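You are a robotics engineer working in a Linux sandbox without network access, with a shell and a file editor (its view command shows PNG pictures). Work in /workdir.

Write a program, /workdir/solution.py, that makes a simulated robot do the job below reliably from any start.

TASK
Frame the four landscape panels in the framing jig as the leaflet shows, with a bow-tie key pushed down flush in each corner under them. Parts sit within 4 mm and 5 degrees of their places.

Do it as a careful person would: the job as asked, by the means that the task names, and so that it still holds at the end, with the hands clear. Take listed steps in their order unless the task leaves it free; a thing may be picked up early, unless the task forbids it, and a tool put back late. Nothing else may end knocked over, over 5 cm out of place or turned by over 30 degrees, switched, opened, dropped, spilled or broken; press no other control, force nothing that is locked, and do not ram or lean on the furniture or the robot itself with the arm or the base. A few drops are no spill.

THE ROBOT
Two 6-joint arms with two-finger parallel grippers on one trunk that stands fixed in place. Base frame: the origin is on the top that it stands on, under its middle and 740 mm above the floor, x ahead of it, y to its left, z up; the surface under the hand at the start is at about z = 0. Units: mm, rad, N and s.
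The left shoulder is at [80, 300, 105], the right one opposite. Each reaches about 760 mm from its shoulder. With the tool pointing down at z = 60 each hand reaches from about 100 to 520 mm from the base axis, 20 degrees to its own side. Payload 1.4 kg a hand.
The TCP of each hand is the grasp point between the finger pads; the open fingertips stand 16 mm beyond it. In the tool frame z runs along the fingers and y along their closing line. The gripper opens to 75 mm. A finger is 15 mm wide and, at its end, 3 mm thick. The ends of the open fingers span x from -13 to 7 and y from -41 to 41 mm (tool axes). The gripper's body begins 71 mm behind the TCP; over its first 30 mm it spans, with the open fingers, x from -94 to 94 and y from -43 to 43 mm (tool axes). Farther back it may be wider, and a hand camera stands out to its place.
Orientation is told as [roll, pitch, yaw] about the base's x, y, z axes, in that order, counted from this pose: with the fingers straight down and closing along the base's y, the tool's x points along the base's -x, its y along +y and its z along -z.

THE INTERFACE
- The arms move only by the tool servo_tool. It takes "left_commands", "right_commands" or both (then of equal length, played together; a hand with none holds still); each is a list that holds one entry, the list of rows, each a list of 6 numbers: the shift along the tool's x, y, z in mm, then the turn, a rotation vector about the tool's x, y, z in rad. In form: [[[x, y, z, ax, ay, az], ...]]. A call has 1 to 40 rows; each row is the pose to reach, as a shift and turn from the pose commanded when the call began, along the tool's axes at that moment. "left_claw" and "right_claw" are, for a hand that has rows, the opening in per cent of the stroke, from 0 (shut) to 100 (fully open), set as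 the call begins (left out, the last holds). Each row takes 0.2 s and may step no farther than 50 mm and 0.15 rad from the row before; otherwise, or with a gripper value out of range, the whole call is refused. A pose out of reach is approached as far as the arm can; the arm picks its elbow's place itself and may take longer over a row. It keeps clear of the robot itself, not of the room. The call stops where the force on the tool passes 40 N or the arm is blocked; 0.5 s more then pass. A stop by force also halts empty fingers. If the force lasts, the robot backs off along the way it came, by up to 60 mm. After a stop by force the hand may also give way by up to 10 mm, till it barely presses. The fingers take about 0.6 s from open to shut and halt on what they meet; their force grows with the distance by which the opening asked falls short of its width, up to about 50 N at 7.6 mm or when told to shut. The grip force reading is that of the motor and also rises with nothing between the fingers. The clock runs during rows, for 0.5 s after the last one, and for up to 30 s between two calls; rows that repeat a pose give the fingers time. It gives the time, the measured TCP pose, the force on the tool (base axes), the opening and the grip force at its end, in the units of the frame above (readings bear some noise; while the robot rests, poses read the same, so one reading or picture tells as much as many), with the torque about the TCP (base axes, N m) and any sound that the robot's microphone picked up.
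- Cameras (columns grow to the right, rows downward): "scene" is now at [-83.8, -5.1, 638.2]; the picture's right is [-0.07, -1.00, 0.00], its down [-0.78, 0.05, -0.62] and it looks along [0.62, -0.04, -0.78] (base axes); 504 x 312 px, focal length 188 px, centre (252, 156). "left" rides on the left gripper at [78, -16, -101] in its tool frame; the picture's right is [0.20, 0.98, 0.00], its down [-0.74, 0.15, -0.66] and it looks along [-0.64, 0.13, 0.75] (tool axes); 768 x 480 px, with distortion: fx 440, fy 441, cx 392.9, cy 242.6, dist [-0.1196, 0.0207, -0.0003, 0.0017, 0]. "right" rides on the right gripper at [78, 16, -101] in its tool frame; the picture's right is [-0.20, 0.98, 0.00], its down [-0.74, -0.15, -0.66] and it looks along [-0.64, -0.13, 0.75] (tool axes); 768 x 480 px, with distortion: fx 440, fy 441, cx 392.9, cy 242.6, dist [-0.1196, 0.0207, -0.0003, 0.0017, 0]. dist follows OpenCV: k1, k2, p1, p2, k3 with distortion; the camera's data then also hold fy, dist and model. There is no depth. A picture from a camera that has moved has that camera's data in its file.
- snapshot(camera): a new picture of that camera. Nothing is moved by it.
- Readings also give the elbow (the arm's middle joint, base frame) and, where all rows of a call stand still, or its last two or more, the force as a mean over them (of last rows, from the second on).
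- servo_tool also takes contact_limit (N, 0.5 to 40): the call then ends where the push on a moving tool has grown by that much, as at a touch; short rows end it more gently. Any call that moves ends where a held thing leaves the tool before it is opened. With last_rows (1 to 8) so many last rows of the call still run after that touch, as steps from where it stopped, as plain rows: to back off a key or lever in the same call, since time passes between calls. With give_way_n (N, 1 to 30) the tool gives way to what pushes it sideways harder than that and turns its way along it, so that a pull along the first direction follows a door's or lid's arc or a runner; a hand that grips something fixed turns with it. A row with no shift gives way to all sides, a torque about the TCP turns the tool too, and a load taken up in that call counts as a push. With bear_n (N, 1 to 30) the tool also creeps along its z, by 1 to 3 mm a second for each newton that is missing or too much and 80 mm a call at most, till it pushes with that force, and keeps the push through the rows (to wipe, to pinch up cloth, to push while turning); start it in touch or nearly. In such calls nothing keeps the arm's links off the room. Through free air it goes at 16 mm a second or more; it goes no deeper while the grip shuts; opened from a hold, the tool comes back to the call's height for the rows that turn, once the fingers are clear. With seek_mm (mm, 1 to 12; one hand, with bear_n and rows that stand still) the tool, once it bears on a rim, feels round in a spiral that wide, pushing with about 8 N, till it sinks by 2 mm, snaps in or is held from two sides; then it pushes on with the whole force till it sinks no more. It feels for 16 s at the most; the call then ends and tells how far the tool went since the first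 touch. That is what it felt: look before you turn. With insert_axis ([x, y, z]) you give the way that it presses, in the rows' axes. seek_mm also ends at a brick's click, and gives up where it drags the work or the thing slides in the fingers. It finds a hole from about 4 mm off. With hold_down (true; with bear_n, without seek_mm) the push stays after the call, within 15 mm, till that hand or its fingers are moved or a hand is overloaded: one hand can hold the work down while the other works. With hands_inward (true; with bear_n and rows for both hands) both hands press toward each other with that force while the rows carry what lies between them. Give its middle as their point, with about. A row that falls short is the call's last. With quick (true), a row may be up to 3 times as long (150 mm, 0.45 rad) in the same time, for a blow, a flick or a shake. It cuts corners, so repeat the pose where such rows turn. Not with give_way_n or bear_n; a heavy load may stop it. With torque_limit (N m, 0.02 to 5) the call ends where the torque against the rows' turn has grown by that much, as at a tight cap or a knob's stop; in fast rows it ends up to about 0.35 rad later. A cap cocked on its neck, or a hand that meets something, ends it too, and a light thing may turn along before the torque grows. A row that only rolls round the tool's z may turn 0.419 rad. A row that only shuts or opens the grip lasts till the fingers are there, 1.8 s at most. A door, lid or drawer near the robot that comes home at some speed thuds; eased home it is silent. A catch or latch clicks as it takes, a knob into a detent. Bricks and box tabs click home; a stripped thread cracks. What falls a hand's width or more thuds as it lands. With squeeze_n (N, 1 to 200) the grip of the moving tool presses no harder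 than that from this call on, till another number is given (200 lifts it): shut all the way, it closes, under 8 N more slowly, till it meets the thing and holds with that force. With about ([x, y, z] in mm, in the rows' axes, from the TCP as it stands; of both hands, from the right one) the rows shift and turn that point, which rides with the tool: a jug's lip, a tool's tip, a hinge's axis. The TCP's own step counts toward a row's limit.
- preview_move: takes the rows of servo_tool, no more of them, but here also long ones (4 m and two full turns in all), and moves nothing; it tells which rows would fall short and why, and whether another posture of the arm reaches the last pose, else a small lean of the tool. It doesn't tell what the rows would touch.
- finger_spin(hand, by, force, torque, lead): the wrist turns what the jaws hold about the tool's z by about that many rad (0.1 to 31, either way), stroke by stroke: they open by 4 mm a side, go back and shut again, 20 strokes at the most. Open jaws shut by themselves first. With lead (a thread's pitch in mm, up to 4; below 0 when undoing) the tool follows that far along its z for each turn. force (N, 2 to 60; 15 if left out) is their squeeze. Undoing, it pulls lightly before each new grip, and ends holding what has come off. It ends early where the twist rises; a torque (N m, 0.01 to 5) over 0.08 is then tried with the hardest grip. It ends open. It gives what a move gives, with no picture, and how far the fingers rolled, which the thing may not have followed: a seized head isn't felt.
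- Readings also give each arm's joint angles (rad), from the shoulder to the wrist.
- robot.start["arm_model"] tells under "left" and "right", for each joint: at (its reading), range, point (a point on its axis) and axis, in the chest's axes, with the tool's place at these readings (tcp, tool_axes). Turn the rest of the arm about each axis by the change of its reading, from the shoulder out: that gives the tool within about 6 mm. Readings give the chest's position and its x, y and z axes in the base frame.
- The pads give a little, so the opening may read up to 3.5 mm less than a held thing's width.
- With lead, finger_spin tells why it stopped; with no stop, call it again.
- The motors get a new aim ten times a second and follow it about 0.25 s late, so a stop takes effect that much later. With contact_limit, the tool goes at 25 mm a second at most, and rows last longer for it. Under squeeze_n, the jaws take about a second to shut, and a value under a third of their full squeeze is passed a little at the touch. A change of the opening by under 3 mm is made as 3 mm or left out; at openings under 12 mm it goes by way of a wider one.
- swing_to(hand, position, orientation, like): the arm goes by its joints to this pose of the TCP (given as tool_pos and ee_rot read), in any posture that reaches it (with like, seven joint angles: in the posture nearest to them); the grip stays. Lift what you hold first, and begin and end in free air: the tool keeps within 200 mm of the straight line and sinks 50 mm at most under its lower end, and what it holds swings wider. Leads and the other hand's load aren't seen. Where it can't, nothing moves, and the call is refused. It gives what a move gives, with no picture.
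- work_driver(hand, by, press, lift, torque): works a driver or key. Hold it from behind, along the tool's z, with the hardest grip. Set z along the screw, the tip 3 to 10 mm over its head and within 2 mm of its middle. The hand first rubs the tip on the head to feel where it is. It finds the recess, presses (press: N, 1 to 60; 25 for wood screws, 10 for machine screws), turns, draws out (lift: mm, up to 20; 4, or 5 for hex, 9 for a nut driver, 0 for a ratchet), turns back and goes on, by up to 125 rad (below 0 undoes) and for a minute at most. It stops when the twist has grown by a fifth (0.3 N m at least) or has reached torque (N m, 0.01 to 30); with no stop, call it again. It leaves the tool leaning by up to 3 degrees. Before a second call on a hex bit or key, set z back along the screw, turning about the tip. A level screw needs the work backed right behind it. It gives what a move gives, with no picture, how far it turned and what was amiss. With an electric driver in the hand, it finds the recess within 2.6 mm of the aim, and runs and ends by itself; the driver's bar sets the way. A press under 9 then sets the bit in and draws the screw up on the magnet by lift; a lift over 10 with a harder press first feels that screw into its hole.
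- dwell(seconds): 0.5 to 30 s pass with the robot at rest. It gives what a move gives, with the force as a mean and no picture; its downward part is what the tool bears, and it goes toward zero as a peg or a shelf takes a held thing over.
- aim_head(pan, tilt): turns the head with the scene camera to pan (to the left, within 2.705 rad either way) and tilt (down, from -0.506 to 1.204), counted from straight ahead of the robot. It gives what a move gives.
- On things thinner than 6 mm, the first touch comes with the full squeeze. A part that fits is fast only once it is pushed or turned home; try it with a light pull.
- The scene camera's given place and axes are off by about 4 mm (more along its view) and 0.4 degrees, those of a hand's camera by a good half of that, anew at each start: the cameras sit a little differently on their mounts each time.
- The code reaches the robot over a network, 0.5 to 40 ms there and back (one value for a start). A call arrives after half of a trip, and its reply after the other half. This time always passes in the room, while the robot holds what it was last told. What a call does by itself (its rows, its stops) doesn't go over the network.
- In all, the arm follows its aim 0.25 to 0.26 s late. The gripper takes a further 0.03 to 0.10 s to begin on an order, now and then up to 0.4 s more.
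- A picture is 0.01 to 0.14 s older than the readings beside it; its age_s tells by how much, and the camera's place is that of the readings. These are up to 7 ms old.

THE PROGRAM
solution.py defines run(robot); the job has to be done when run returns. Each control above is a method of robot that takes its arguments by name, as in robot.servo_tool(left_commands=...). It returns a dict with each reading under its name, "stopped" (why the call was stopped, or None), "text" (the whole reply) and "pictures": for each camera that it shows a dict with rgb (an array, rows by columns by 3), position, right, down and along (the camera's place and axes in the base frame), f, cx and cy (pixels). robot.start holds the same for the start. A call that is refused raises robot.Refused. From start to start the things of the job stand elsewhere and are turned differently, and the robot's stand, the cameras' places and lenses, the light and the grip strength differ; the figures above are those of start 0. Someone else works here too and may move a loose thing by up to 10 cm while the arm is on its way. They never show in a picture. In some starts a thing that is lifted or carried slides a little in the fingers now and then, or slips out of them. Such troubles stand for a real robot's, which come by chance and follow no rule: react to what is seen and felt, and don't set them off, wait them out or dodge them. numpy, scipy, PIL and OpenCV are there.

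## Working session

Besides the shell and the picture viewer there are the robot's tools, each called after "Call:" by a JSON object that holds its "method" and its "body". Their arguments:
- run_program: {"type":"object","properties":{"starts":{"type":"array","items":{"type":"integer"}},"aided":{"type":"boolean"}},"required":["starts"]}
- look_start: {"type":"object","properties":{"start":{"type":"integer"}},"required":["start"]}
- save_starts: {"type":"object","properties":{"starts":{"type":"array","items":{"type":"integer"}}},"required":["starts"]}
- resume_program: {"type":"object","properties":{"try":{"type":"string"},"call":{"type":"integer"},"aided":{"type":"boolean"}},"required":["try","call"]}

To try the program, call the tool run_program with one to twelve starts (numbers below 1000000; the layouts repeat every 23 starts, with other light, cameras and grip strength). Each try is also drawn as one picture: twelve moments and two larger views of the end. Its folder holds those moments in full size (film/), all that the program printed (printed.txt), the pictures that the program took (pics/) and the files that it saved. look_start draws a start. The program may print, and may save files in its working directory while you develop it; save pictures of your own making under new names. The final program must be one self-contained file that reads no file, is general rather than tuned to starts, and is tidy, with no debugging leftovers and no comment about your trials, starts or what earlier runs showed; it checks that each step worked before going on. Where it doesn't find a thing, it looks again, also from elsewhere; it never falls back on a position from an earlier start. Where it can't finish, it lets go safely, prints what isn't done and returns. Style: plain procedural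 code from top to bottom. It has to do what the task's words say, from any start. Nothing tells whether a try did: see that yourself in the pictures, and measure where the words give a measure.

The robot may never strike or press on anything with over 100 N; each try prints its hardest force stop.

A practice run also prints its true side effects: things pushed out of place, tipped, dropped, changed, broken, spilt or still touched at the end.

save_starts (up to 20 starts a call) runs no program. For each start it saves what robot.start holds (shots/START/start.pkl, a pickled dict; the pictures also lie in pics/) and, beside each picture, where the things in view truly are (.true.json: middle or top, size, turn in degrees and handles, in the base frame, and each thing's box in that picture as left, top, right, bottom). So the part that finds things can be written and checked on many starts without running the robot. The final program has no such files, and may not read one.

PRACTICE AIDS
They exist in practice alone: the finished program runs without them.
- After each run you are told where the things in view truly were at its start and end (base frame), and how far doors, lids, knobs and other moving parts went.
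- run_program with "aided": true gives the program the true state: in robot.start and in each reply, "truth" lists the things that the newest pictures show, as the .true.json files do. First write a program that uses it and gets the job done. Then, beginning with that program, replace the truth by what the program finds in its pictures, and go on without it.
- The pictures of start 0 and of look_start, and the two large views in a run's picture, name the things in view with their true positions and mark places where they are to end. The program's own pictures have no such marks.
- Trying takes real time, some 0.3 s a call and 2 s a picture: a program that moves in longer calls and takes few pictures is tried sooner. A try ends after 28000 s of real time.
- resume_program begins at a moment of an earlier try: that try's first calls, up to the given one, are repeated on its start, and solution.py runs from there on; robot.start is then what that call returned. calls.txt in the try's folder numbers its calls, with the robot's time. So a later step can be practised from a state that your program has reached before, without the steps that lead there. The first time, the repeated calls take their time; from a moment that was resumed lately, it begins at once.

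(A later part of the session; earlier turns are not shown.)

```bash
cd /workdir; cat src/s7_hands.py src/s8_task.py
```

```text
# ---------------------------------------------------------------- picking up and putting down

def held_pose(hand):
    return tool_of(hand) @ ARMS[hand]['held']['grip']


def tool_for(hand, frame):
    return frame @ inverse(ARMS[hand]['held']['grip'])


def hover_for(hand, tool):
    hover = hover_over(hand, tool, load_of(hand))
    if hover is None:
        raise Trouble('the %s hand cannot get over its aim' % hand)
    return hover


def approach(robot, plan):
    """Brings the open hand over the part and looks at it. Tells whether it lies as the plan supposed."""
    hand, part, grip = plan['hand'], plan['part'], plan['option']['grip']
    before = part['pose']
    tool, opening = before @ plan['alias'] @ inverse(grip), max(plan['opening'], 50)
    hover = hover_for(hand, tool)
    behind = moved(hover, tool[:3, 2] * [0.8, 0.8, 0] * (tool[2, 3] - hover[2, 3]))
    travel(robot, hand, behind if reserve(hand, behind, opening) > min(reserve(hand, hover, opening), 0.15) else hover, opening)
    view = look(robot, hand, part)
    if not part['seen']:
        forget(part)
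        review(view)
        STATE['lost_at'] = before[:3, 3]
        return False
    x, y, z = part['pose'][:3, 3]
    floor = min(floor_at(apply(part['pose'], part['shape']['corners'])), key=lambda height: abs(height - z))
    if part['kind'] == 'key' and tilt_of(part['pose']) < 0.15 and abs(z - floor) < 4:
        put(part, level(x, y, floor, yaw_of(part['pose'])), [2, 2, 0.1, 0.002, 0.002, 0.04])
    shift = change(before, part['pose'])
    return np.linalg.norm(shift[:3]) < 15 and np.linalg.norm(shift[3:]) < 0.2


def close_on(robot, hand, part, option, alias=np.eye(4)):
    """Shuts the fingers on a part that has just been seen between them."""
    arm, tips = ARMS[hand], np.array([0, 0, FINGER_TIP])
    opening, error = arm['width'], inverse(tool_of(hand)) @ part['pose'] @ alias @ inverse(option['grip'])
    set_fingers(robot, hand, 0)
    if not (5 if 'askew' in option else option['span'] - 5) < arm['width'] < option['span'] + 2:
        set_fingers(robot, hand, opening)
        loosen(part, [4, 4, 1, 0.03, 0.03, 0.1])
        raise Trouble('the grip on the %s part missed' % part['kind'])
    part['grip'] = moved(option['grip'], (apply(error, tips) - tips) * [1, 0, 1], turn_of(error) * [0, 1, 0], tips)
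    arm['held'], part['span'], part['placed'] = part, option['span'], False


def pick(robot, plan):
    hand, part, option = plan['hand'], plan['part'], plan['option']
    undo = plan['alias'] @ inverse(option['grip'])
    rise_by = top_of(part) - tips_of(part['pose'] @ undo)[2] + 11
    slide(robot, hand, raised(part['pose'] @ undo, rise_by + 3), 15, plan['opening'])
    for _ in range(3):
        settle(robot, hand, raised(part['pose'] @ undo, rise_by), 1.2, 2)
        look(robot, hand, part)
        if not part['seen']:
            raise Trouble('the %s part cannot be seen from close by' % part['kind'])
        if distance(tool_of(hand), raised(part['pose'] @ undo, rise_by)) < 2.2:
            break
    slide(robot, hand, part['pose'] @ undo, 7)
    if part['kind'] == 'key':
        settle(robot, hand, part['pose'] @ undo, 0.7, 2)
    look(robot, hand, part)
    close_on(robot, hand, part, option, plan['alias'])
    rise(robot, hand)
    check_hold(robot, hand)


def check_hold(robot, hand):
    if ARMS[hand]['width'] < 3:
        lose(hand)
    return look(robot, hand)


def release(robot, hand, spare=7):
    arm = ARMS[hand]
    part = arm['held']
    put(part, held_pose(hand), [1.5, 1.5, 1, 0.02, 0.02, 0.02])
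    set_fingers(robot, hand, part['span'] + spare)
    arm['held'] = None
    return part


def set_down(robot, hand, goal, askew=np.eye(4)):
    """Leaves the held part on the table or a board."""
    travel(robot, hand, hover_for(hand, tool_for(hand, goal @ askew)))
    check_hold(robot, hand)
    settle(robot, hand, tool_for(hand, raised(goal @ askew, 10)), 2, 2)
    slide(robot, hand, tool_for(hand, raised(goal @ askew, -1.0)), 5)
    part = release(robot, hand, 9)
    put(part, goal, [4, 4, 1, 0.03, 0.03, 0.08])
    if part['kind'] in RAIL_HALF and tilt_of(askew) > 0.1:
        slide(robot, hand, tool_of(hand) @ pose([0, 0, -28]), 3)
    rise(robot, hand)
    review(look(robot, hand, part))


def line_up_over(robot, hand, aim, within):
    """Brings the held part to the pose that aim() gives, to within these distances along its x and y."""
    for _ in range(3):
        settle(robot, hand, tool_for(hand, aim()), min(within))
        check_hold(robot, hand)
        miss = abs(change(np.eye(4), inverse(aim()) @ held_pose(hand)))
        if (miss[:2] < within).all() and miss[2] < 2.5 and miss[5] < 0.015:
            break


def put_aside(robot, hand):
    """Leaves the held part at a free place, or else where it came from."""
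    part = ARMS[hand]['held']
    way = [(hand, dict(grip=part['grip'], span=part['span'], cost=0))]
    places = sorted(free_places(part), key=lambda frame: distance(frame, held_pose(hand)))
    set_down(robot, hand, next((frame for frame in places if ways_at(part, frame, False, way)), part['pose']))


def recover(robot):
    """After a mishap: both hands up and empty, with nothing dropped from a height."""
    for hand, arm in ARMS.items():
        for attempt in range(3):
            try:
                if attempt and arm['adrift']:
                    back_out(robot, hand)
                if arm['held'] is not None and attempt == 2:
                    slide(robot, hand, raised(tool_of(hand), PLATE_TOP - held_pose(hand)[2, 3]), 5)
                    release(robot, hand)
                rise(robot, hand)
                if arm['held'] is not None:
                    check_hold(robot, hand)
                    put_aside(robot, hand)
                break
            except (Trouble, robot.Refused) as trouble:
                print(trouble)


# ---------------------------------------------------------------- the three kinds of joint

def jostled():
    """Work on the frame may have shifted the rails between their blocks."""
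    for rail in resting(*RAIL_HALF):
        loosen(rail, DRIFT * 0.8 * rail['placed'])


def seat_rail(robot, hand, place, option):
    """Lowers the rail between the blocks, sets it against its stops and centres it along them.

    A long rail comes down well inside the blocks. A short one comes down outside the long rails and is drawn in to their mitres."""
    kind = ARMS[hand]['held']['kind']

    def at(along, inward, height):
        return jig()['pose'] @ place @ pose([along, inward, height])

    def path(step, *stops):
        tools = [tool_of(hand)] + [tool_for(hand, at(*stop)) for stop in stops]
        return [tool for a, b in zip(tools, tools[1:]) for tool in straight(a, b, step)]
    start, top = (4, 22) if kind == 'long' else (-4, 44)
    for attempt in range(3):
        inward, swing = (4 if kind == 'long' else 1) + 2.5 * attempt, 2.5 * attempt
        line_up_over(robot, hand, lambda: at(0, start, top), (1.4, 1.7))
        glide(robot, hand, path(7, (0, start, 17)))
        ease(robot, hand, path(2.5, (0, inward, 15), (swing, inward, 11), (-swing, inward, 7), (0, inward, 1.5)), -1.5 * UP)
        jostled()
        check_hold(robot, hand)
        height = offset_of(held_pose(hand), place)[2]
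        if height < 5:
            break
        start -= 2.5 * (height > 15.5)
        slide(robot, hand, raised(tool_of(hand), max(top - height, 3)), 7)
    else:
        raise Trouble('the %s rail does not go down between the blocks' % kind)
    for _ in range(4):
        ease(robot, hand, path(1.5, (0, -1, 1.5)), -0.8 * at(0, 0, 0)[:3, 1])
        ease(robot, hand, path(1.5, (0, -1, -1.5)), -0.8 * at(0, 0, 0)[:3, 1])
        jostled()
        rail = release(robot, hand, 20)
        look(robot, hand, rail)
        miss = offset_of(rail['pose'], place)
        if not rail['seen'] or abs(miss[0]) < 0.5 and abs(miss[1]) + 100 * abs(miss[5]) < 1.0:
            break
        close_on(robot, hand, rail, option)
    if ARMS[hand]['held'] is not None:
        release(robot, hand, 20)
    return rail


def seat_of(place):
    """Where the two notches of a corner meet, going by the rails as they were last seen."""
    nominal, halves = jig()['pose'] @ place, []
    for rail in resting(*RAIL_HALF):
        inset = NOTCH_AT / 2 ** 0.5
        ends = apply(rail['pose'], [(end * (RAIL_HALF[rail['kind']] - inset), inset - 24, LEDGE_TOP - KEY_TOP) for end in (1, -1)])
        halves += [end for end in ends if np.linalg.norm(end - nominal[:3, 3]) < 8]
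    return pose(np.mean(halves, axis=0), nominal[:3, :3]) if len(halves) == 2 else nominal


def insert_key(robot, hand, place):
    """Dips one corner of the key into the long rail's notch, slides it into the notch's corner, rights it and lowers it."""
    key, side = ARMS[hand]['held'], side_of(place)

    def at(*entry):
        return seat_of(place) @ key_entry(side, *entry)

    def path(rows, start, end):
        return [tool_for(hand, at(*step)) for step in np.linspace(start, end, rows + 1)[1:]]

    def height():
        return (inverse(seat_of(place)) @ held_pose(hand))[2, 3]
    outward = seat_of(place)[:3, :3] @ unit([side, -1, 0])
    for inset in (3, 2, 4, 3):
        over, dipped = (-inset, KEY_TOP + 3, 1), (-inset, KEY_TOP - 2.5, 1)
        cornered, righted = (1, KEY_TOP - 2.5, 1), (0.5, KEY_TOP - 4.5, 0)
        line_up_over(robot, hand, lambda: at(*over), (1.3, 1.5))
        ease(robot, hand, path(4, over, dipped), -1.2 * UP)
        ease(robot, hand, path(4, dipped, cornered), 2 * outward - 1.2 * UP)
        ease(robot, hand, path(7, cornered, righted), outward - 3 * UP)
        jostled()
        for force, swing in ((2, 0), (4, 2), (8, 3)):
            low = max(height() - 2.5, KEY_HOLD)
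            stops = [seat_of(place) @ pose([0, swing * step, low]) for step in (1, 1, -1, -1, 0, 0)[-6 if swing else -2:]]
            ease(robot, hand, [tool_for(hand, stop) for stop in stops], -force * UP)
            check_hold(robot, hand)
            if height() < KEY_HOLD + 2.5:
                return release(robot, hand, 6)
            if height() > KEY_TOP - 3 and swing:
                break
        ray = key['grip'][:3, 3] - ARMS[hand]['mount'][:3, 3]
        key['grip'] = moved(key['grip'], ray * np.clip(KEY_TOP - height(), -2, 2) / (tool_of(hand)[2, :3] @ ray))
        slide(robot, hand, raised(tool_of(hand), 8), 4)
    raise Trouble('the key does not go into its notches')


def seat_key(robot, hand, place, option):
    """Puts the key in, then pushes on its top with the fingertips until they are level with the ledge."""
    key = insert_key(robot, hand, place)
    put(key, seat_of(place), [0.2, 0.2, 0.2, 0.005, 0.005, 0.005])

    def above():
        tips = apply(tool_of(hand), [(x, 0, FINGER_TIP - 0.7) for x in (-5.8, 6.1)])
        return np.average(tips, axis=0, weights=np.exp(tips[0, 2] - tips[:, 2])) - apply(seat_of(place), KEY_TOP * UP)
    flush = moved(tool_of(hand), -above())
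    slide(robot, hand, raised(flush, 11), 4)
    set_fingers(robot, hand, 13)
    for force in (0, 0, 0, 3, 8, 14, 20, 26):
        ease(robot, hand, [raised(flush, max(above()[2] - 4, 0))] * 2, -force * UP)
        if force:
            look(robot, hand)
            if above()[2] < 1.3:
                return key
    forget(key)
    STATE['lost_at'] = key['pose'][:3, 3]
    raise Trouble('the key does not go down flush')


def seat_panel(robot, hand, place, option):
    """Lowers the panel onto the pointed pegs, which centre it."""
    def at(height):
        return jig()['pose'] @ place @ pose([0, 0, height])
    for _ in range(3):
        line_up_over(robot, hand, lambda: at(20), (1.0, 1.0))
        ease(robot, hand, straight(tool_of(hand), tool_for(hand, at(-2.5)), 3))
        check_hold(robot, hand)
        if offset_of(held_pose(hand), place)[2] < 3:
            return release(robot, hand, 7)
        slide(robot, hand, raised(tool_of(hand), 12), 4)
    raise Trouble('the panel does not go down on its pegs')


# ---------------------------------------------------------------- the job

def loose_parts(kind):
    return [part for part in resting(kind) if not part['placed']]


def find(robot, kind):
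    """Looks for a lost part where it was last. If none is at hand then, looks with the head camera and all over the table."""
    point, lacking = STATE.pop('lost_at', None), missing(kind)
    if point is not None and lacking:
        near, far = sorted(SIDE, key=lambda hand: np.linalg.norm(point - arm_base(hand)))
        for hand, aside in ((near, 0), (near, 0.7), (near, -0.7), (far, 0)):
            if missing(kind) >= lacking:
                inspect(robot, hand, point, 280, aside)
    if not loose_parts(kind):
        STATE['searches'] += 1
        if kind != 'key':
            survey(robot)
    for hand, spot in LOOKOUTS:
        if not loose_parts(kind):
            inspect(robot, hand, spot, 340, (-0.6, 0.6, 0)[STATE['searches'] % 3])
    if not loose_parts(kind):
        raise Trouble('no %s part can be found' % kind)


def advance(robot, kind):
    """Makes one move toward seating a part of this kind: to its place, or to where it can be taken better."""
    find(robot, kind)
    loose, goals = loose_parts(kind), goals_for(kind)
    loose = [part for part in loose if on_jig(part) and kind != 'key'] or loose
    plan = plan_move(loose, goals) or STATE['daring'] and plan_clearing(loose, goals)
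    if not plan:
        STATE['lost_at'], STATE['daring'] = loose[0]['pose'][:3, 3], STATE['daring'] + 1
        forget(loose[0])
        raise Trouble('there is no way to move the %s part as it seems to lie' % kind)
    hand, undo = plan['hand'], inverse(plan['option']['grip'])
    STATE['aim'] = hand, plan['part']['pose'] @ plan['alias'] @ undo
    if not approach(robot, plan):
        return
    pick(robot, plan)
    askew = plan['option'].get('askew', np.eye(4))
    STATE.update(aim=(hand, plan['goal'] @ askew @ undo), daring=0)
    if not plan['final']:
        set_down(robot, hand, plan['goal'], askew)
        return
    place = min(places_for(kind), key=lambda place: distance(jig()['pose'] @ place, plan['goal']))
    travel(robot, hand, hover_for(hand, tool_for(hand, plan['goal'])))
    check_hold(robot, hand)
    part = (seat_rail if kind in RAIL_HALF else seat_key if kind == 'key' else seat_panel)(robot, hand, place, plan['option'])
    part['placed'], part['place'] = True, place
    rise(robot, hand)
    set_fingers(robot, hand, 75)
    look(robot, hand, part)
    if kind != 'key':
        confirm(robot, hand, part)


def sits_right(part):
    miss = offset_of(part['pose'], part['place'])
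    reach = np.ptp(part['shape']['corners'], axis=0).max() / 2
    limit = 1.6 if part['kind'] in RAIL_HALF else 3
    return part['seen'] and abs(miss[:2]).max() < limit and abs(miss[5]) * reach < limit and abs(miss[2]) < 3 and tilt_of(part['pose']) < 0.06


def confirm(robot, hand, part):
    """A part that does not seem to sit right is looked at again from higher up, and counts as loose if it is so."""
    for aside in (0, 0.6):
        tool = vantage(hand, part['pose'][:3, 3], 280, aside)
        if sits_right(part) or tool is None:
            return
        loosen(part, [3, 3, 2, 0.03, 0.03, 0.03])
        part['placed'] = False
        travel(robot, hand, tool, 75)
        look(robot, hand, part)
        part['placed'] = sits_right(part)


def seated(kind):
    return sum(part['placed'] for part in resting(kind))


def bring(robot, kind):
    """Seats all parts of this kind, trying anew after whatever goes wrong."""
    for _ in range(8 + 6 * COUNTS[kind]):
        STATE['aim'] = None
        try:
            if seated(kind) < COUNTS[kind]:
                advance(robot, kind)
        except (Trouble, robot.Refused) as trouble:
            print(trouble)
            STATE['failed'] += [STATE['aim']] if STATE['aim'] else []
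            recover(robot)
    if seated(kind) < COUNTS[kind]:
        raise Trouble('the %s parts could not all be placed' % kind)


def prepare(robot):
    """Finds the cameras' places on the hands, then the parts, learning the arms' errors on the way."""
    for hand in SIDE:
        park(robot, hand)
        calibrate_mount(robot, hand)
    for pan, tilt in ((-0.17, 1.02), (0.0, 0.9), (-0.4, 1.0)):
        if missing('jig'):
            survey(robot, pan, tilt)
    if missing('jig'):
        raise Trouble('the jig cannot be found')
    for hand, spot in LOOKOUTS:
        try:
            inspect(robot, hand, spot)
        except (Trouble, robot.Refused) as trouble:
            print(trouble)
            recover(robot)
    STATE['surveyed'] = True


def run(robot):
    begin(robot)
    try:
        prepare(robot)
        for kind in ORDER:
            bring(robot, kind)
    except (Trouble, robot.Refused) as trouble:
        print(trouble)
        recover(robot)
    for hand in SIDE:
        try:
            park(robot, hand)
        except (Trouble, robot.Refused) as trouble:
            print(trouble)
    undone = ['%d x %s' % (COUNTS[kind] - seated(kind), kind) for kind in ORDER if seated(kind) < COUNTS[kind]]
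    print('Not placed: ' + ', '.join(undone) if undone else 'The frame is finished.')
```

```bash
cd /workdir; cat src/dbg.py; ls dev | head -150 | tr '\n' ' '; cat dev/ed.py; cat dev/t35.py; cat dev/t62.py; cat dev/t63.py
```

```text
# ================================================================ practice hooks
import pickle, time, copy, traceback
np.set_printoptions(precision=2, suppress=True, linewidth=220)
DBG = dict(n=0, t=0.0, truth=None, log=[], lines=[], t0=time.time())
KIND = {'framing': 'jig', 'long': 'long', 'short': 'short', 'bow-tie': 'key', 'moulding': 'board', 'picture': 'board',
        'green': 'green', 'yellow': 'yellow', 'orange': 'orange', 'blue': 'blue'}


def say(*a):
    DBG['lines'].append('%6.1f ' % DBG['t'] + ' '.join(str(x) for x in a))
    if DBG.get('live'):
        open('dbg.txt', 'a').write(DBG['lines'][-1] + '\n')


def six(d):
    return '[' + ' '.join('%.1f' % v for v in np.asarray(d) * [1, 1, 1, 57.3, 57.3, 57.3]) + ']'


def rel(a, b):
    d = inverse(a) @ b
    return six(np.r_[d[:3, 3], turn_of(d)])


def freeze():
    things = [{k: v for k, v in t.items() if k != 'shape'} for t in THINGS]
    arms = {h: {k: (v if k != 'held' else None if v is None else [t is v for t in THINGS].index(True)) for k, v in a.items()} for h, a in ARMS.items()}
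    return copy.deepcopy((things, arms, STATE))


def thaw(state):
    things, arms, st = copy.deepcopy(state)
    THINGS[:] = [dict(t, shape=SHAPES[t['kind']]) for t in things]
    for h, a in arms.items():
        ARMS[h] = dict(a, held=None if a['held'] is None else THINGS[a['held']])
    STATE.clear(); STATE.update(st)


def overlay(view, things, scale=1, colours=None):
    im = np.array(Image.fromarray(view['image'].clip(0, 255).astype(np.uint8)).resize((view['image'].shape[1] * scale, view['image'].shape[0] * scale), Image.BICUBIC))
    v = dict(view, open=np.ones_like(view['open']))
    v['open'][[0, -1]] = False; v['open'][:, [0, -1]] = False
    for i, t in enumerate(things):
        p, _ = edge_points(v if t.get('inhand') else view, apply(t['pose'], t['shape']['edges']), stack_planes([placed_planes(u['shape'], u['pose']) for u in things]), 0.8)
        u = ((project(view, p)[0] + .5) * scale).astype(int)
        im[u[:, 1].clip(0, im.shape[0] - 1), u[:, 0].clip(0, im.shape[1] - 1)] = (0, 255, 255) if t.get('inhand') else (255, 0, 255) if t.get('seen', True) else (255, 255, 0)
    return im


class Spy:
    def __init__(self, robot):
        self.robot, self.start, self.Refused = robot, robot.start, robot.Refused
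        self.calls = 0

    def __getattr__(self, name):
        def call(**kw):
            if name == 'snapshot':
                before = freeze()
            if time.time() - DBG['t0'] > globals().get('LIMIT', 3300):
                raise KeyError('out of real time')
            r = getattr(self.robot, name)(**kw)
            self.calls += 1
            DBG['t'] = r.get('t', DBG['t'])
            if name == 'snapshot':
                DBG['truth'] = r.get('truth')
                DBG['n'] = self.calls
                pic = r['pictures'][kw['camera']]
                DBG['log'].append(dict(n=self.calls, camera=kw['camera'], state=before, pic={k: v for k, v in pic.items() if k != 'rgb'}, truth=r.get('truth')))
            else:
                odd = [l for l in r['text'].splitlines() if not l.startswith(('t:', 'left_', 'right_', 'chest', 'head', 'truth', 'left joints', 'right joints'))]
                if odd:
                    say('TEXT', self.calls, ' / '.join(odd)[:400])
            DBG['reply'] = r if name != 'snapshot' else DBG.get('reply')
            return r
        return call


def wrap_fn(name, after):
    inner = globals()[name]

    def outer(*a, **k):
        r = inner(*a, **k)
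        after(r, *a, **k)
        return r
    globals()[name] = outer


def nearest_place(t):
    places = places_for(t['kind'])
    return min(((jig()['pose'] @ p if t['kind'] != 'key' else seat_of(p)) @ f for p in places for f in ([np.eye(4)] if t['kind'] != 'key' else [np.eye(4), level(0, 0, 0, np.pi)])), key=lambda p: distance(p, t['pose']) + abs(wrap(yaw_of(p) - yaw_of(t['pose']))))


def true_text(t):
    tr = DBG['truth'] or []
    for u in tr:
        if u['name'] == 'framing jig':
            DBG['jig'] = level(*u['centre'][:2], 0, np.radians(u['yaw']))
    same = [u for u in tr if KIND.get(u['name'].split()[0]) == t['kind']]
    if not same or 'jig' not in DBG:
        return ''
    u = min(same, key=lambda u: np.linalg.norm(np.array(u['centre']) - middle_of(t)))
    J = DBG['jig'] if abs(wrap(yaw_of(DBG['jig']) - yaw_of(jig()['pose']))) < 1 else DBG['jig'] @ level(0, 0, 0, np.pi)
    P = min((J @ p for p in places_for(t['kind'])), key=lambda p: np.linalg.norm(p[:3, 3] - u['centre']))
    d = apply(inverse(P), u['centre']) - [0, 0, u['size'][2] / 2]
    return ' TRUE[%.1f %.1f %.1f t%d y%.0f]' % (*d, u['tilt'], np.degrees(wrap(2 * (np.radians(u['yaw']) - yaw_of(P)))) / 2)


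def after_look(view, robot, hand, *wanted):
    arm = ARMS[hand]
    things = resting()
    txt = ' '.join('%s%.2f' % (t['kind'][:2], t['agreement']) for t in things if t.get('seen'))
    tool = tool_of(hand)
    loc = change(inverse(arm['local']) @ tool, tool)
    if arm['held'] is not None:
        t = dict(arm['held'], pose=held_pose(hand), inhand=True)
        things = things + [t]
        txt += ' | held %.2f' % t.get('agreement', -1)
        if distance(nearest_place(t), t['pose']) < 70:
            txt += ' off' + rel(nearest_place(t), t['pose'])
    for t in ([things[-1]] if arm['held'] is not None else wanted):
        if distance(nearest_place(t), t['pose']) < 30:
            txt += true_text(t)
    for t in wanted:
        if distance(nearest_place(t), t['pose']) < 12:
            txt += ' | off' + rel(nearest_place(t), t['pose'])
    say('look', DBG['n'], hand[0], 'loc' + six(loc), txt)
    Image.fromarray(overlay(view, things)[::-1, ::-1]).save('dbg_%03d.jpg' % DBG['n'], quality=90)


def after_survey(r, robot, *a):
    say('survey', DBG['n'], ' '.join('%s(%.0f,%.0f,%.0f)' % (t['kind'][:2], *t['pose'][:2, 3], np.degrees(yaw_of(t['pose']))) for t in THINGS))


def after_plan(p, *a):
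    if p:
        g = inverse(p['option']['grip'])
        say('PLAN', p['part']['kind'], p['part']['pose'][:2, 3].round(), p['hand'], 'final' if p['final'] else 'relay', p['goal'][:2, 3].round(), 'pitch %.0f' % np.degrees(np.arccos(-g[2, 2])), 'cost %.1f' % p['cost'], 'open', p['opening'])


def after_pick(r, robot, plan):
    say('picked', 'w', ARMS[plan['hand']]['width'], 'grip err', six(change(inverse(plan['option']['grip']), inverse(plan['part']['grip']))))


def after_ease(r, robot, hand, poses, force=None):
    t = ARMS[hand]['held']
    if t is not None:
        t = dict(t, pose=held_pose(hand))
        say('   ease', rel(nearest_place(t), t['pose']), 'aim', rel(nearest_place(t), poses[-1] @ t['grip']), 'F', np.array(DBG['reply'][hand + '_force']))
    else:
        say('   ease', six(change(poses[-1] @ pose([0, 0, 15]), tool_of(hand) @ pose([0, 0, 15]))), 'F', np.array(DBG['reply'][hand + '_force']))


def checkpoint(r, robot, kind):
    say('DONE', kind, seated(kind), 'call', robot.calls)
    pickle.dump(freeze(), open('state_%d.pkl' % robot.calls, 'wb'))


def say_print(*a, real=print):
    say('PRINT', *a)
    if a and str(a[0]).startswith(('sim', 'Not', 'The')):
        real(*a)


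wrap_fn('ease', after_ease)
wrap_fn('advance', checkpoint)
wrap_fn('look', after_look)
wrap_fn('survey', after_survey)
wrap_fn('plan_move', after_plan)
wrap_fn('pick', after_pick)
wrap_fn('calibrate_mount', lambda r, robot, hand: say('mount', hand, r, six(change(camera_mount(hand), ARMS[hand]['mount']))))
real_run = run


def run(robot):
    import faulthandler
    faulthandler.dump_traceback_later(globals().get('WATCHDOG', 3500), exit=True, file=open('hang.txt', 'w'))
    spy = Spy(robot)
    globals()['print'] = say_print
    DBG['live'] = True
    try:
        (globals().get('experiment') or real_run)(spy)
    except Exception:
        say(' | '.join(l.strip() for l in traceback.format_exc().splitlines() if not l.strip().startswith(('~','^','Trace')))[-420:].replace('File "solution.py", ',''))
        print('The run crashed', DBG['lines'][-1])
    for h, a in ARMS.items():
        say(h, 'errors', np.degrees(a['errors'][:6]), a['errors'][6:])
    DBG['live'] = False
    pickle.dump(dict(log=DBG['log'], final=freeze()), open('log.pkl', 'wb'))
    open('dbg.txt', 'w').write('\n'.join(DBG['lines']) + '\n')
    faulthandler.cancel_dump_traceback_later()
    print('sim %.0f s, real %.0f s, calls %d' % (DBG['t'], time.time() - DBG['t0'], spy.calls))
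all14.sh bad.py base0.py both.sh c1.py c2.py d1.py d2.py e20.py e21.py e22.py e30.py e31.py e32.py e40.py ed.py ev.py exp1.py exp2.py exp3.py exp4.py f1.py f2.py fobs.pkl jigfit.pkl keystat.py kin.py kin_test.py log.sh mj.py mock.py mont.py mv0.py railfit.pkl t1.py t10.py t11.py t12.py t13.py t14.py t15.py t16.py t17.py t18.py t2.py t20.py t21.py t3.py t30.py t31.py t32.py t33.py t34.py t35.py t36.py t37.py t38.py t39.py t4.py t40.py t41.py t42.py t43.py t44.py t45.py t5.py t50.py t51.py t52.py t53.py t54.py t55.py t56.py t57.py t58.py t59.py t6.py t60.py t61.py t62.py t63.py t64.py t65.py t66.py t67.py t68.py t7.py t8.py t9.py vis0.py x_collect.py x_creep.py zk.py zk2.py def sub(p, old, new, count=1):
    p='/workdir/src/'+p; s=open(p).read(); assert old in s, (p, old[:60]); open(p,'w').write(s.replace(old,new,count))
def between(p, a, b, new):
    p='/workdir/src/'+p; s=open(p).read(); i=s.index(a); j=s.index(b,i) if b else len(s); open(p,'w').write(s[:i]+new+s[j:])
exec(open('/workdir/dev/d2.py').read())
# offline plans on true poses
import time
def world(s):
    st=pickle.load(open(f'/workdir/shots/{s}/start.pkl','rb'))
    class R: start=st
    begin(R); d={}
    for c in ['scene','left','right']:
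        for t in json.load(open(f'/workdir/shots/{s}/pics/000_{c}.true.json'))['things']: d[(t['name'],tuple(t['centre']))]=t
    ts=true_things(list(d.values()))
    for t in ts:
        if t['kind']=='board' : t['pose']=t['pose']@level(0,0,0,0); t['pose'][2,3]=0
    for t in sorted(ts,key=lambda t:t['kind']!='board'):
        P=t['pose']; h=SHAPES[t['kind']]['corners'][:,2].max()/2; c=P[:3,3]+h*UP
        if t['kind']=='key' and (10<c[2]<15): t['tilt']=t['tilt'] or 40
        if 2<t['tilt']<80:
            b=min(resting('board'),key=lambda b:distance(b['pose'],P));l=apply(inverse(b['pose']),c)[:2];be=abs(l)-b['shape']['corners'].max(0)[:2]
            n=b['pose'][:3,be.argmax()]*np.sign(l[be.argmax()]);P=moved(P,twist=np.cross(UP,n)*np.radians(t['tilt']),about=c)
        elif 80<t['tilt']<100: P=moved(P,twist=P[:3,0]*np.pi/2,about=c)
        add_thing(t['kind'],P,np.ones(6)).update(tilt=t['tilt'],seen=True,merit=1)
if __name__=='__main__':
  for s in map(int,sys.argv[1:]):
    world(s);out=[];t0=time.time()
    for kind in ORDER:
        for k in range(12):
            loose=[p for p in resting(kind) if not p['placed']]
            if not loose: break
            taken=[p['place'] for p in resting(kind) if p['placed']]
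            places=[p for p in places_for(kind) if all(distance(p,o)>20 for o in taken)]
            goals=[raised(jig()['pose']@p,KEY_RELEASE if kind=='key' else 0) for p in places]
            plan=plan_move(loose,goals) or STATE['daring'] and plan_clearing(loose,goals) or None
            if plan is None:
                STATE['daring']+=1
                if STATE['daring']>3:
                    out.append('NOWAY:'+str([(p['kind'],p['pose'][:2,3].round().tolist(),p['tilt']) for p in loose]));STATE['daring']=0
                    for p in loose: forget(p)
                continue
            p=plan['part'];tool=p['pose']@plan['alias']@inverse(plan['option']['grip'])
            if plan['cost']>2 or STATE['daring']: out.append('%s(%.0f,%.0f,t%d)%s%s c%.1f r%.2f%s'%(p['kind'][:2],*p['pose'][:2,3],p['tilt'],plan['hand'][0].upper(),'' if plan['final'] else '>(%.0f,%.0f)'%tuple(plan['goal'][:2,3]),plan['cost'],reserve(plan['hand'],tool),' D%d'%STATE['daring'] if STATE['daring'] else ''))
            STATE['daring']=0;p['pose']=plan['goal'];p['tilt']=0
            if plan['final']:
                p['placed']=True;p['place']=min(places,key=lambda q:distance(jig()['pose']@q,plan['goal']));p['pose']=jig()['pose']@p['place']
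    print(s,'%.0fs'%(time.time()-t0),' | '.join(out),flush=True)
exec(open('/workdir/dev/d2.py').read())
# why is there no way to a key: RUN:n x y
run,n=sys.argv[1].split(':');L=load(run);e=L[int(n)];thaw(e['state']);hand=e['camera']
view=hand_view(Fake(e),hand);update(view,hand);review(view)
key=min(resting('key'),key=lambda t:np.linalg.norm(t['pose'][:2,3]-[float(a) for a in sys.argv[2:4]]))
print('key',middle_of(key),key['pose'][:3,:3].round(2).tolist(),[(u['centre'],u['yaw'],u['tilt']) for u in e['truth'] if 'bow' in u['name']])
print({h:(np.degrees(a['errors'][:6]),a['errors'][6:]) for h,a in ARMS.items()})
im=overlay(view,resting());sheet([im[::-1,::-1]],cols=1)
for d in (0,3):
    STATE['daring']=d;rows=[]
    for o in grips_for('key')+grips_across(key):
        tool=key['pose']@inverse(o['grip'])
        for h in SIDE:
            r=reserve(h,tool,o['span']+15)
            if r>-0.1:
                pts=apply(tool,hand_points(o['span']+7));pl=obstacles(key)
                rows.append((r,h,round(np.degrees(yaw_of(tool[:3,:3]@DOWNWARD))),'zz %.2f'%tool[2,2],'span %.0f'%o['span'],'cl %.1f %.1f keep %.1f'%(clearance(pl,pts),clearance(pl,pts+15*UP),clearance(KEEP_OUT,pts)),hover_over(h,tool,load_points('key',o['grip'])) is not None,'cost %.1f'%o['cost']))
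    for r in sorted(rows,key=lambda r:-r[0])[:12]: print(d,'%.2f'%r[0],*r[1:])
    print(d,'takes',len(all_ways(key,key['pose'],True,True)))
    t0=time.time();p=plan_move([key],goals_for('key'));print('plan',p and (p['hand'],p['final'],p['cost'],p['goal'][:3,3]),time.time()-t0)
    takes=all_ways(key,key['pose'],True,True);leaves=[w for g in goals_for('key') for w in all_ways(key,g,False)]
    print('leaves',len(leaves),[g[:3,3] for g in goals_for('key')])
exec(open('/workdir/dev/d2.py').read())
run,n=sys.argv[1].split(':');L=load(run);e=L[int(n)];thaw(e['state']);STATE['daring']=0;STATE['failed']=[]
key=[k for k in resting('key') if not k['placed']] or [add_thing('key',level(150,0,0),np.ones(6))];key=key[0]
for g in goals_for('key'):
  pl=obstacles(key);print(g[:3,3])
  for h in SIDE:
    for o in grips_for('key')[::3]:
        entry=g@pose([0,0,-KEY_RELEASE])@key_entry(side_of(inverse(jig()['pose'])@g),0,KEY_TOP-1,1);s=''
        for f in (g,entry):
            tool=f@inverse(o['grip']);pts=apply(tool,hand_points(31));hv=hover_over(h,tool,load_points('key',o['grip']))
            s+=' | zz %.2f r %.2f cl %.1f %.1f keep %.1f hover %s'%(tool[2,2],reserve(h,tool,39),clearance(pl,pts),clearance(pl,pts+15*UP),clearance(KEEP_OUT,pts),hv is not None)
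        if reserve(h,g@inverse(o['grip']),39)>-0.15: print(h,round(np.degrees(yaw_of((g@inverse(o['grip']))[:3,:3]@DOWNWARD))),s)
```

```bash
cd /workdir; cat dev/keystat.py; python3 dev/keystat.py 031 | head -80; cat dev/ev.py; cat dev/log.sh; ls runs | tail -15
```

```text
import glob,re,sys
import numpy as np
num=r'(-?\d+\.?\d*)'
for run in sys.argv[1:]:
  for d in sorted(glob.glob(f'/workdir/runs/{run}*')):
    L=open(d+'/dbg.txt').read().splitlines()
    cur=None
    for l in L:
        if 'PLAN' in l:
            if cur and cur.get('errs'): print(d[-11:],cur['t'],cur['h'],cur['p'],cur['goal'],'att',cur['att'],'err',np.mean(cur['errs'],0).round(1),'ag %.2f'%np.mean(cur['ag']),cur.get('res','ok'))
            cur=None
            if 'PLAN key' in l and 'final' in l:
                cur=dict(t=l.split()[0],h=re.search('left|right',l)[0][0],p=re.search(r'pitch (\d+)',l)[1],goal=re.findall(r'\[[^]]*\]',l)[1],errs=[],att=0,ag=[])
        elif cur:
            m=re.search(r'held '+num+r' off\['+' '.join([num]*6)+r'\] TRUE\['+' '.join([num]*3),l)
            if m:
                v=np.array(m.groups(),float)
                if cur['att']==0: cur['errs'].append(v[7:10]-v[1:4]);cur['ag'].append(v[0])
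            if re.search(r'aim \[-?0.5 -0.5 10.5',l): cur['att']+=1
            if 'PRINT' in l: cur['res']=l.split('PRINT')[1][:40]
/031_start0 413.3 r 26 [ 406. -196.] att 4 err [-1.7  1.7  1.9] ag 0.75  the key does not go into its notches
/031_start0 559.3 r 26 [400. -60.] att 4 err [0.9 2.2 3.1] ag 0.63  the key does not go into its notches
/031_start0 711.0 r 9 [ 406. -196.] att 4 err [ 0.4 -1.9 -1.4] ag 0.72  the key does not go into its notches
/031_start0 819.8 r 17 [400. -61.] att 1 err [-0.2 -2.3 -0.5] ag 0.57 ok
/031_start0 880.5 r 34 [ 406. -196.] att 1 err [-0.4 -2.8 -1. ] ag 0.71 ok
/031_start1 376.5 r 26 [387. -46.] att 1 err [-1.3  0.2  1.9] ag 0.70 ok
/031_start1 437.2 r 26 [ 381. -271.] att 2 err [ 0.7 -0.4  0.5] ag 0.76 ok
/031_start1 512.1 l 9 [251. -43.] att 1 err [-0.4 -0.7  0.8] ag 0.73 ok
/031_start1 605.8 r 0 [ 245. -268.] att 2 err [-1.7 -2.7  2.2] ag 0.64 ok
031_start10 312.0 r 26 [380.  14.] att 1 err [-1.1  1.3  1.5] ag 0.67 ok
031_start10 377.8 r 0 [ 247. -212.] att 1 err [-1.3 -2.6  1.1] ag 0.68 ok
031_start10 472.0 r 26 [ 382. -211.] att 2 err [-0.6  0.5  1.6] ag 0.75  there is no way to move the key part as
031_start10 650.5 r 26 [245.  13.] att 1 err [0.  0.7 2. ] ag 0.62 ok
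031_start11 457.8 r 0 [ 381. -201.] att 2 err [ 0.4 -2.2  2.7] ag 0.72 ok
031_start11 535.0 r 26 [394. -67.] att 1 err [2.5 0.1 1.2] ag 0.64  there is no way to move the key part as
031_start11 667.8 l 9 [170. -44.] att 4 err [ -2.9 -11.6  -2.1] ag 0.50  there is no way to move the key part as
031_start11 840.4 r 26 [170. -44.] att 2 err [-1.2  0.9  2.3] ag 0.47  there is no way to move the key part as
031_start11 1065.1 r 9 [ 156. -179.] att 4 err [ 0.9 -3.9  3.8] ag 0.70  there is no way to move the key part as
031_start11 1248.7 r 9 [ 156. -179.] att 2 err [ 1.  -3.   2.7] ag 0.85 ok
031_start13 348.3 r 26 [250.  11.] att 1 err [1.6 0.5 1.4] ag 0.59 ok
031_start13 402.8 r 26 [ 384. -215.] att 1 err [1.9 1.3 2.3] ag 0.64 ok
031_start13 505.4 r 0 [ 249. -214.] att 2 err [-1.  -1.4  1.4] ag 0.78  there is no way to move the key part as
031_start13 657.9 r 26 [385.  11.] att 1 err [-0.5  0.2  2. ] ag 0.64 ok
031_start14 341.2 r 26 [ 378. -263.] att 1 err [0.6 0.3 0.3] ag 0.78 ok
031_start14 403.9 r 26 [378. -38.] att 2 err [-0.6 -0.6  1.1] ag 0.58 ok
031_start14 478.8 r 34 [243. -38.] att 4 err [1.1 1.5 2.3] ag 0.62  the key does not go into its notches
031_start14 598.1 l 9 [243. -37.] att 1 err [ 2.1 -0.6  0.8] ag 0.60 ok
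031_start14 701.9 r 9 [ 242. -262.] att 2 err [-2.2 -2.5  2.5] ag 0.85 ok
031_start15 332.3 r 26 [387. -42.] att 2 err [-2.1  0.2  0.9] ag 0.72 ok
031_start15 419.7 r 26 [ 383. -267.] att 1 err [0.4 0.  0.5] ag 0.76 ok
031_start15 475.3 l 9 [251. -40.] att 1 err [ 0.6 -0.8  0.1] ag 0.58 ok
031_start15 586.5 r 0 [ 248. -265.] att 2 err [-0.3 -3.8  2.3] ag 0.83 ok
031_start16 334.8 r 26 [387. -40.] att 1 err [-0.5  0.9  1.6] ag 0.58 ok
031_start16 384.8 r 0 [ 251. -265.] att 1 err [-1.8 -9.2  9.3] ag 0.44  the key does not go down flush
031_start16 455.7 r 26 [ 386. -266.] att 1 err [ 0.1 -2.1 -0.4] ag 0.76 ok
031_start16 522.6 l 0 [252. -39.] att 1 err [ 0.8 -1.9  0.9] ag 0.70  the key does not go down flush
031_start19 339.5 r 26 [ 383. -259.] att 1 err [0.8 0.  0.9] ag 0.77 ok
031_start19 395.7 r 26 [380. -33.] att 1 err [-1.  12.4 13.8] ag 0.36  the key does not go down flush
031_start19 465.1 r 0 [245. -35.] att 1 err [ 1.1 -3.7  3. ] ag 0.73  there is no way to move the key part as
/031_start2 319.6 r 26 [ 373. -216.] att 1 err [1.  1.2 2.2] ag 0.80 ok
/031_start2 376.7 r 26 [374.  10.] att 1 err [-1.3  0.8  2.7] ag 0.56 ok
/031_start2 438.4 l 9 [239.  10.] att 2 err [ 1.8 -1.3  0.7] ag 0.68 ok
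/031_start2 552.4 r 0 [ 237. -215.] att 4 err [-0.5 -2.4  1.1] ag 0.79  the key does not go into its notches
/031_start2 677.1 r 0 [ 237. -215.] att 4 err [ 0.7 -1.9  0.8] ag 0.69  the key does not go into its notches
/031_start2 785.2 r 0 [ 237. -215.] att 4 err [ 0.1 -1.1  0.6] ag 0.66 ok
/031_start4 324.5 r 9 [ 395. -263.] att 4 err [0.5 0.1 1.1] ag 0.72  the key does not go into its notches
/031_start4 451.2 r 26 [396. -38.] att 1 err [-0.7  1.4  2.2] ag 0.72 ok
/031_start4 512.4 r 9 [ 260. -263.] att 1 err [-1.  -1.5  0.1] ag 0.83 ok
/031_start4 569.0 r 26 [261. -37.] att 1 err [2.3 0.  1.6] ag 0.59 ok
/031_start4 651.9 r 34 [ 395. -263.] att 3 err [0.  0.3 1.7] ag 0.70 ok
/031_start5 315.9 r 26 [ 388. -261.] att 1 err [ 0.4 -1.1 -0.1] ag 0.75 ok
/031_start5 374.2 r 26 [385. -36.] att 1 err [-0.7 -0.3  1. ] ag 0.60 ok
/031_start5 442.0 l 9 [250. -38.] att 1 err [ 1. -1.  1.] ag 0.62 ok
/031_start5 506.1 r 9 [ 253. -263.] att 2 err [-2.6 -3.4  1.8] ag 0.73 ok
import sys,re,glob
for r in sys.argv[1:]:
  for f in sorted(glob.glob('/workdir/runs/%s*/dbg.txt'%r)):
    out=[];
    for l in open(f):
        p=l.split()
        if len(p)<2: continue
        if p[1]=='PLAN':
            m=re.match(r'\s*(\S+) PLAN (\w+) \[\s*(-?\d+)\.\s+(-?\d+)\.\] (\w+) (\w+) \[\s*(-?\d+)\.\s+(-?\d+)\.\] pitch (\d+) cost (\S+)',l)
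            t,k,x,y,h,fin,gx,gy,pi,c=m.groups()
            e='%d:%s(%s,%s)%s%s%s'%(float(t),k[:2],x,y,h[0].upper(),pi,'' if fin=='final' else '>relay')
        elif p[1]=='DONE': e='=%s#%s'%(p[3],p[5])
        elif p[1]=='STOP': e='STOP' if 'left the tool' not in l else ''
        elif p[1]=='PRINT':
            s=' '.join(p[2:])
            for a,b in [('no way to move','NOWAY'),('slipped','SLIP'),('between the blocks','NODOWN'),('into its notches','NOTCH'),('missed','MISS'),('crashed','CRASH'),('cannot be seen','UNSEEN'),('can be found','NOTFOUND'),('flush','FLUSH'),('pegs','PEGS'),('finished','FINISHED')]:
                if a in s: s=b
            e='!'+s[:70]
        else: continue
        if not e: continue
        if out and out[-1][0]==e: out[-1][1]+=1
        else: out.append([e,1])
    print(f.split('/')[3], ' '.join(e+('x%d'%n if n>1 else '') for e,n in out)[:int(__import__('os').environ.get('W',900))])
#!/bin/bash
# usage: log.sh RUN [from_t] [to_t]
cat /workdir/runs/$1*/dbg.txt | awk -v a=${2:-0} -v b=${3:-99999} '$1>=a && $1<=b' | sed -E 's/loc\[[^]]*\] //; s/(ye|bl|gr|or|bo)[01]\.[0-9]+ ?//g; s/ (ji|lo|sh)[01]\.[0-9]+//g; s/ +/ /g' | cut -c1-${W:-170}
030_start22
030_start4
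030_start5
031_start0
031_start1
031_start10
031_start11
031_start13
031_start14
031_start15
031_start16
031_start19
031_start2
031_start4
031_start5
```

```bash
cd /workdir; cat dev/d2.py; cat dev/t61.py; cat dev/t68.py; cat dev/t65.py; cat dev/t64.py; cat dev/e40.py; cat dev/e32.py | head -60
```

```text
import json,sys,glob,os
exec(open('/tmp/core.py').read());exec(open('/workdir/src/dbg.py').read())
def true_things(tr):
    out=[]
    for t in tr:
        k=KIND.get(t['name'].split()[0])
        if k and 'leaflet' not in t['name'] and ('board' in t['name'] or k!='board'):
            T=level(*t['centre'],np.radians(t['yaw']))@pose([0,0,-t['size'][2]/2]);out.append(dict(kind=k,shape=SHAPES[k],pose=T,tilt=t.get('tilt',0)))
    return out
def sheet(ims,out='/workdir/pics/m1.png',cols=3,scale=1.):
    h,w=ims[0].shape[:2];w=int(w*scale);h=int(h*scale)
    W=Image.new('RGB',(w*cols,h*((len(ims)+cols-1)//cols)))
    for i,im in enumerate(ims): W.paste(Image.fromarray(np.ascontiguousarray(im)).resize((w,h),Image.LANCZOS),((i%cols)*w,(i//cols)*h))
    W.save(out)
def rundir(run): return (glob.glob(f'/workdir/runs/{run}') or glob.glob(f'/workdir/runs/{run}*'))[0]
def load(run):
    d=rundir(run);L=pickle.load(open(d+'/log.pkl','rb'));fs=sorted(f for f in glob.glob(d+'/pics/*.png') if not os.path.basename(f).startswith('000_'))
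    fs.sort(key=lambda f:int(os.path.basename(f).split('_')[0]))
    fs=fs[len(fs)-len(L['log']):]
    for e,f in zip(L['log'],fs): e['file']=f
    return {e['n']:e for e in L['log']}
def pic_of(e): return dict(e['pic'],rgb=np.array(Image.open(e['file']).convert('RGB')))
class Fake:
    def __init__(s,e): s.e=e
    def snapshot(s,camera): return dict(pictures={camera:pic_of(s.e)})
exec(open('/workdir/dev/d2.py').read())
for d in sorted(glob.glob('/workdir/runs/031*')+glob.glob('/workdir/runs/028*')):
    L=pickle.load(open(d+'/log.pkl','rb'))['log']
    tb={}
    for e in L:
        for u in e['truth'] or []:
            if 'board' in u['name']: tb[u['name']]=u
    txt=[]
    idx=[i for i,e in enumerate(L) if e['camera']=='scene'][0]+1
    done=[i for i,e in enumerate(L) if e['state'][2]['surveyed']][0]
    for i in (idx,done,len(L)-1):
        bs=[t for t in L[i]['state'][0] if t['kind']=='board'];s=''
        for u in tb.values():
            if not bs: continue
            b=min(bs,key=lambda t:np.linalg.norm(t['pose'][:2,3]-u['centre'][:2]))
            s+=' (%.0f %.0f %.0f)'%(*(b['pose'][:2,3]-u['centre'][:2]),np.degrees(wrap(4*(yaw_of(b['pose'])-np.radians(u['yaw']))))/4)+('*' if abs(wrap(2*(yaw_of(b['pose'])-np.radians(u['yaw']))))>1.5 else '')
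        txt.append(s)
    print(d[-11:],' |'.join(txt),[u['size'] for u in tb.values()][:1])
import pickle,numpy as np
np.set_printoptions(precision=1,suppress=True,linewidth=200)
D=pickle.load(open('/tmp/t67_a.pkl','rb'))+pickle.load(open('/tmp/t67_b.pkl','rb'))
D=[d for d in D if not(d[0]=='031_start11' and '667' in d[1])]
def ev(name,score,starts=None):
    res={'last':[],'med':[],'first':[],'med2':[]}
    for run,at,err,looks in D:
        zs=[]
        for f in looks:
            f=np.nan_to_num(f);f=f[starts] if starts is not None else f
            zs.append(f[np.argmax(score(f)),0])
        res['last'].append(err-zs[-1]);res['med'].append(err-np.median(zs[1:]+[0]*0) if len(zs)>3 else err-np.median(zs));res['first'].append(err-zs[0])
    s=name.ljust(26)
    for k in ('first','last','med'):
        r=np.array(res[k]);m=np.median(r);s+=' | %s m%.2f mad%.2f >1.5:%d >3:%d'%(k,m,1.48*np.median(abs(r-m)),(abs(r-m)>1.5).sum(),(abs(r-m)>3).sum())
    print(s)
e=np.array([d[2] for d in D]);print(len(D),'none: m%.2f mad%.2f'%(np.median(e),1.48*np.median(abs(e-np.median(e)))),(abs(e-np.median(e))>1.5).sum(),(abs(e-np.median(e))>3).sum())
for st,nm in ((None,'9'),([0,3,6],'3'),([0,1,2],'x'),([0],'1')):
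  for pen in (0,0.01):
    for i,n in ((1,'agree'),(4,'tight'),(5,'clarity'),(6,'con'),(7,'sqrt')):
        ev('%s %s pen%.2f'%(nm,n,pen),lambda f:f[:,i]-pen*abs(f[:,0]),st)
        if nm=='1': break
exec(open('/workdir/dev/d2.py').read())
# replay looks, showing registration
ims=[]
for a in sys.argv[1:]:
    run,n=a.split(':');e=load(run)[int(n)];thaw(e['state']);hand=e['camera']
    before=tool_of(hand);t0=time.time()
    view=look.__closure__[1].cell_contents(Fake(e),hand) if 0 else [c.cell_contents for c in look.__closure__ if callable(c.cell_contents) and c.cell_contents.__name__=='look'][0](Fake(e),hand)
    print(a,six(change(before,tool_of(hand))),' '.join('%s%.2f'%(t['kind'][:2],t['agreement']) for t in resting() if t['seen']),'%.1fs'%(time.time()-t0))
    ims.append(overlay(view,resting())[::-1,::-1])
sheet(ims,cols=2,scale=.8)
exec(open('/workdir/dev/d2.py').read())
L=load('031_start11')
for n in (632,638):
    e=L[n];thaw(e['state']);hand='right';t=tool_of(hand)
    print(n,t[:3,3],np.degrees(yaw_of(t[:3,:3]@DOWNWARD)),t[2,2],ARMS[hand]['joints'],reserve(hand,t,ARMS[hand]['width']),reserve(hand,t,75),ARMS[hand]['width'])
    goals=[parking_pose(hand)]
    key=[k for k in resting('key') if not k['placed']]
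    if key:
        p=plan_move(key,goals_for('key'))
        if p: goals.append(hover_over(hand,p['part']['pose']@p['alias']@inverse(p['option']['grip'])))
    for g in goals:
      print('goal',g[:3,3],reserve(hand,g,40),reserve(hand,g,75))
      for tuck, lift in ((0, 0), (330, 20), (220, 25), (200, 70)):
        print(tuck,lift,np.array([reserve(hand,p,75) for p in sweep(hand,t,g,tuck,lift)]))

def experiment(robot):
    """Drops parts on purpose early in the carry, to collect pictures of how they land."""
    begin(robot)
    prepare(robot)
    rng = np.random.default_rng(int(abs(jig()['pose'][0, 3]) * 1000))
    done = []
    for kind in ('short', 'long', 'short', 'long', PANEL_ORDER[rng.integers(4)], 'key', PANEL_ORDER[rng.integers(4)], 'key'):
        try:
            places = places_for(kind)
            goals = [raised(jig()['pose'] @ place, KEY_RELEASE if kind == 'key' else 0) for place in places]
            loose = [p for p in resting(kind) if all(np.linalg.norm(p['pose'][:2, 3] - d) > 60 for k, d in done if k == kind)]
            if not loose:
                continue
            plan = plan_move(loose[:1] if rng.random() < 0.5 else loose[-1:], goals)
            if plan is None or not approach(robot, plan):
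                continue
            hand = plan['hand']
            pick(robot, plan)
            poses = sweep(hand, tool_of(hand), hover_for(hand, tool_for(hand, plan['goal'])), 0, 0)
            k = min(int(rng.integers(1, 8)), max(len(poses) - 2, 1))
            glide(robot, hand, poses[:k])
            part = ARMS[hand]['held']
            at = held_pose(hand)
            ARMS[hand]['held'] = None
            forget(part)
            try:
                glide(robot, hand, poses[k:k + 2] or poses[-1:], part['span'] + 12)
            except Trouble as t:
                say(t)
            done.append((kind, at[:2, 3]))
            say('DROP', kind, at[:3, 3].round())
            point = at[:3, 3]
            for aside in (0, 0.6):
                tool = vantage(hand, point, 280, aside)
                if tool is not None:
                    if aside == 0:
                        slide(robot, hand, raised(tool_of(hand), 15))
                    travel(robot, hand, tool, 75)
                    view = look(robot, hand)
                    same = [u for u in DBG['truth'] if KIND.get(u['name'].split()[0]) == kind]
                    if same:
                        u = min(same, key=lambda u: np.linalg.norm(np.array(u['centre'][:2]) - point[:2]))
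                        point = np.array(u['centre'])
                        say('LANDED', DBG['n'], kind, u['centre'], 'tilt', u.get('tilt'), 'yaw', u['yaw'])
                    if aside:
                        review(view)
            done.append((kind, point[:2]))
        except (Trouble, robot.Refused) as trouble:
            say('TROUBLE', trouble)
            recover(robot)

WATCHDOG = 900
def experiment(robot):
    begin(robot)
    for hand in SIDE:
        park(robot, hand)
    seed = int(abs(robot.start['left_tool_pos'][0] * 10 + robot.start['right_tool_pos'][2] * 1000))
    rng = np.random.default_rng(seed)
    out = []
    width = [20, 40, 75][seed % 3]
    def limits(hand, tool):
        j = joints_for(hand, tool)
        return -1 if j is None else min((j - JOINT_LOW).min(), (JOINT_HIGH - j).min(), (j[2] - 0.40) / 2)
    for hand in SIDE:
        side = SIDE[hand]
        travel(robot, hand, tool_pose([330, 100 * side, 150], -0.5 * side), width)
        arm = ARMS[hand]
        t0 = time.time()
        n = 0
        while time.time() - t0 < 110:
            mode = n % 3
            z = rng.uniform(10, 130) if rng.random() < 0.5 else rng.uniform(10, 40)
            roll = rng.uniform(-0.4, 0.4) * (rng.random() < 0.5)
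            if mode == 0:
                az = rng.uniform(-1.2, 1.2)
                way = np.array([np.cos(az), np.sin(az), 0])
                a = arm_base(hand) + 220 * way + z * UP; b = arm_base(hand) + 40 * way + z * UP
                yaw, pitch = az + rng.uniform(-2, 2), rng.uniform(-0.3, 0.8)
            elif mode == 1:
                y = rng.uniform(-60, 220) * -side
                a = np.array([260, y, z]); b = np.array([0, y + rng.uniform(-40, 40), z])
                yaw, pitch = -side * 1.3 + rng.uniform(-1.9, 1.9), rng.uniform(-0.7, 0.7)
            else:
                y = rng.uniform(180, 330) * -side
                a = np.array([215, y - 25 * np.sign(y), z]); b = np.array([60, y, z])
                yaw, pitch = -side * 1.5 + rng.uniform(-0.9, 0.9), rng.uniform(-0.8, -0.2)
            A, B = (tool_pose(p, yaw, pitch) @ pose(rotation=turn([roll, 0, 0])) for p in (a, b))
            steps = straight(A, B, 4)
            ok = [limits(hand, s) > 0.02 for s in [A] + steps]
            k = ok.index(False) - 1 if False in ok else len(steps)
            if k < 12:
                continue
            B = steps[k - 1]
            j0, j1 = joints_for(hand, arm['command']), joints_for(hand, A)
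            poses = [forward(hand, j) for j in np.linspace(j0, j1, 5)[1:]] + [B]
            rows = [inverse(arm['command']) @ p for p in poses]
            try:
                r = robot.robot.preview_move(**{hand + '_commands': [[np.r_[s[:3, 3], turn_of(s)].tolist() for s in rows]]})
            except robot.Refused as e:
                say('refused', e); continue
            out.append((hand, A, B, r['text'], mode, width, ARMS['left' if hand == 'right' else 'right']['joints'])); n += 1
        park(robot, hand)
    pickle.dump(out, open('scan.pkl', 'wb'))
    say(len(out), {k: v for k, v in r.items()})
```

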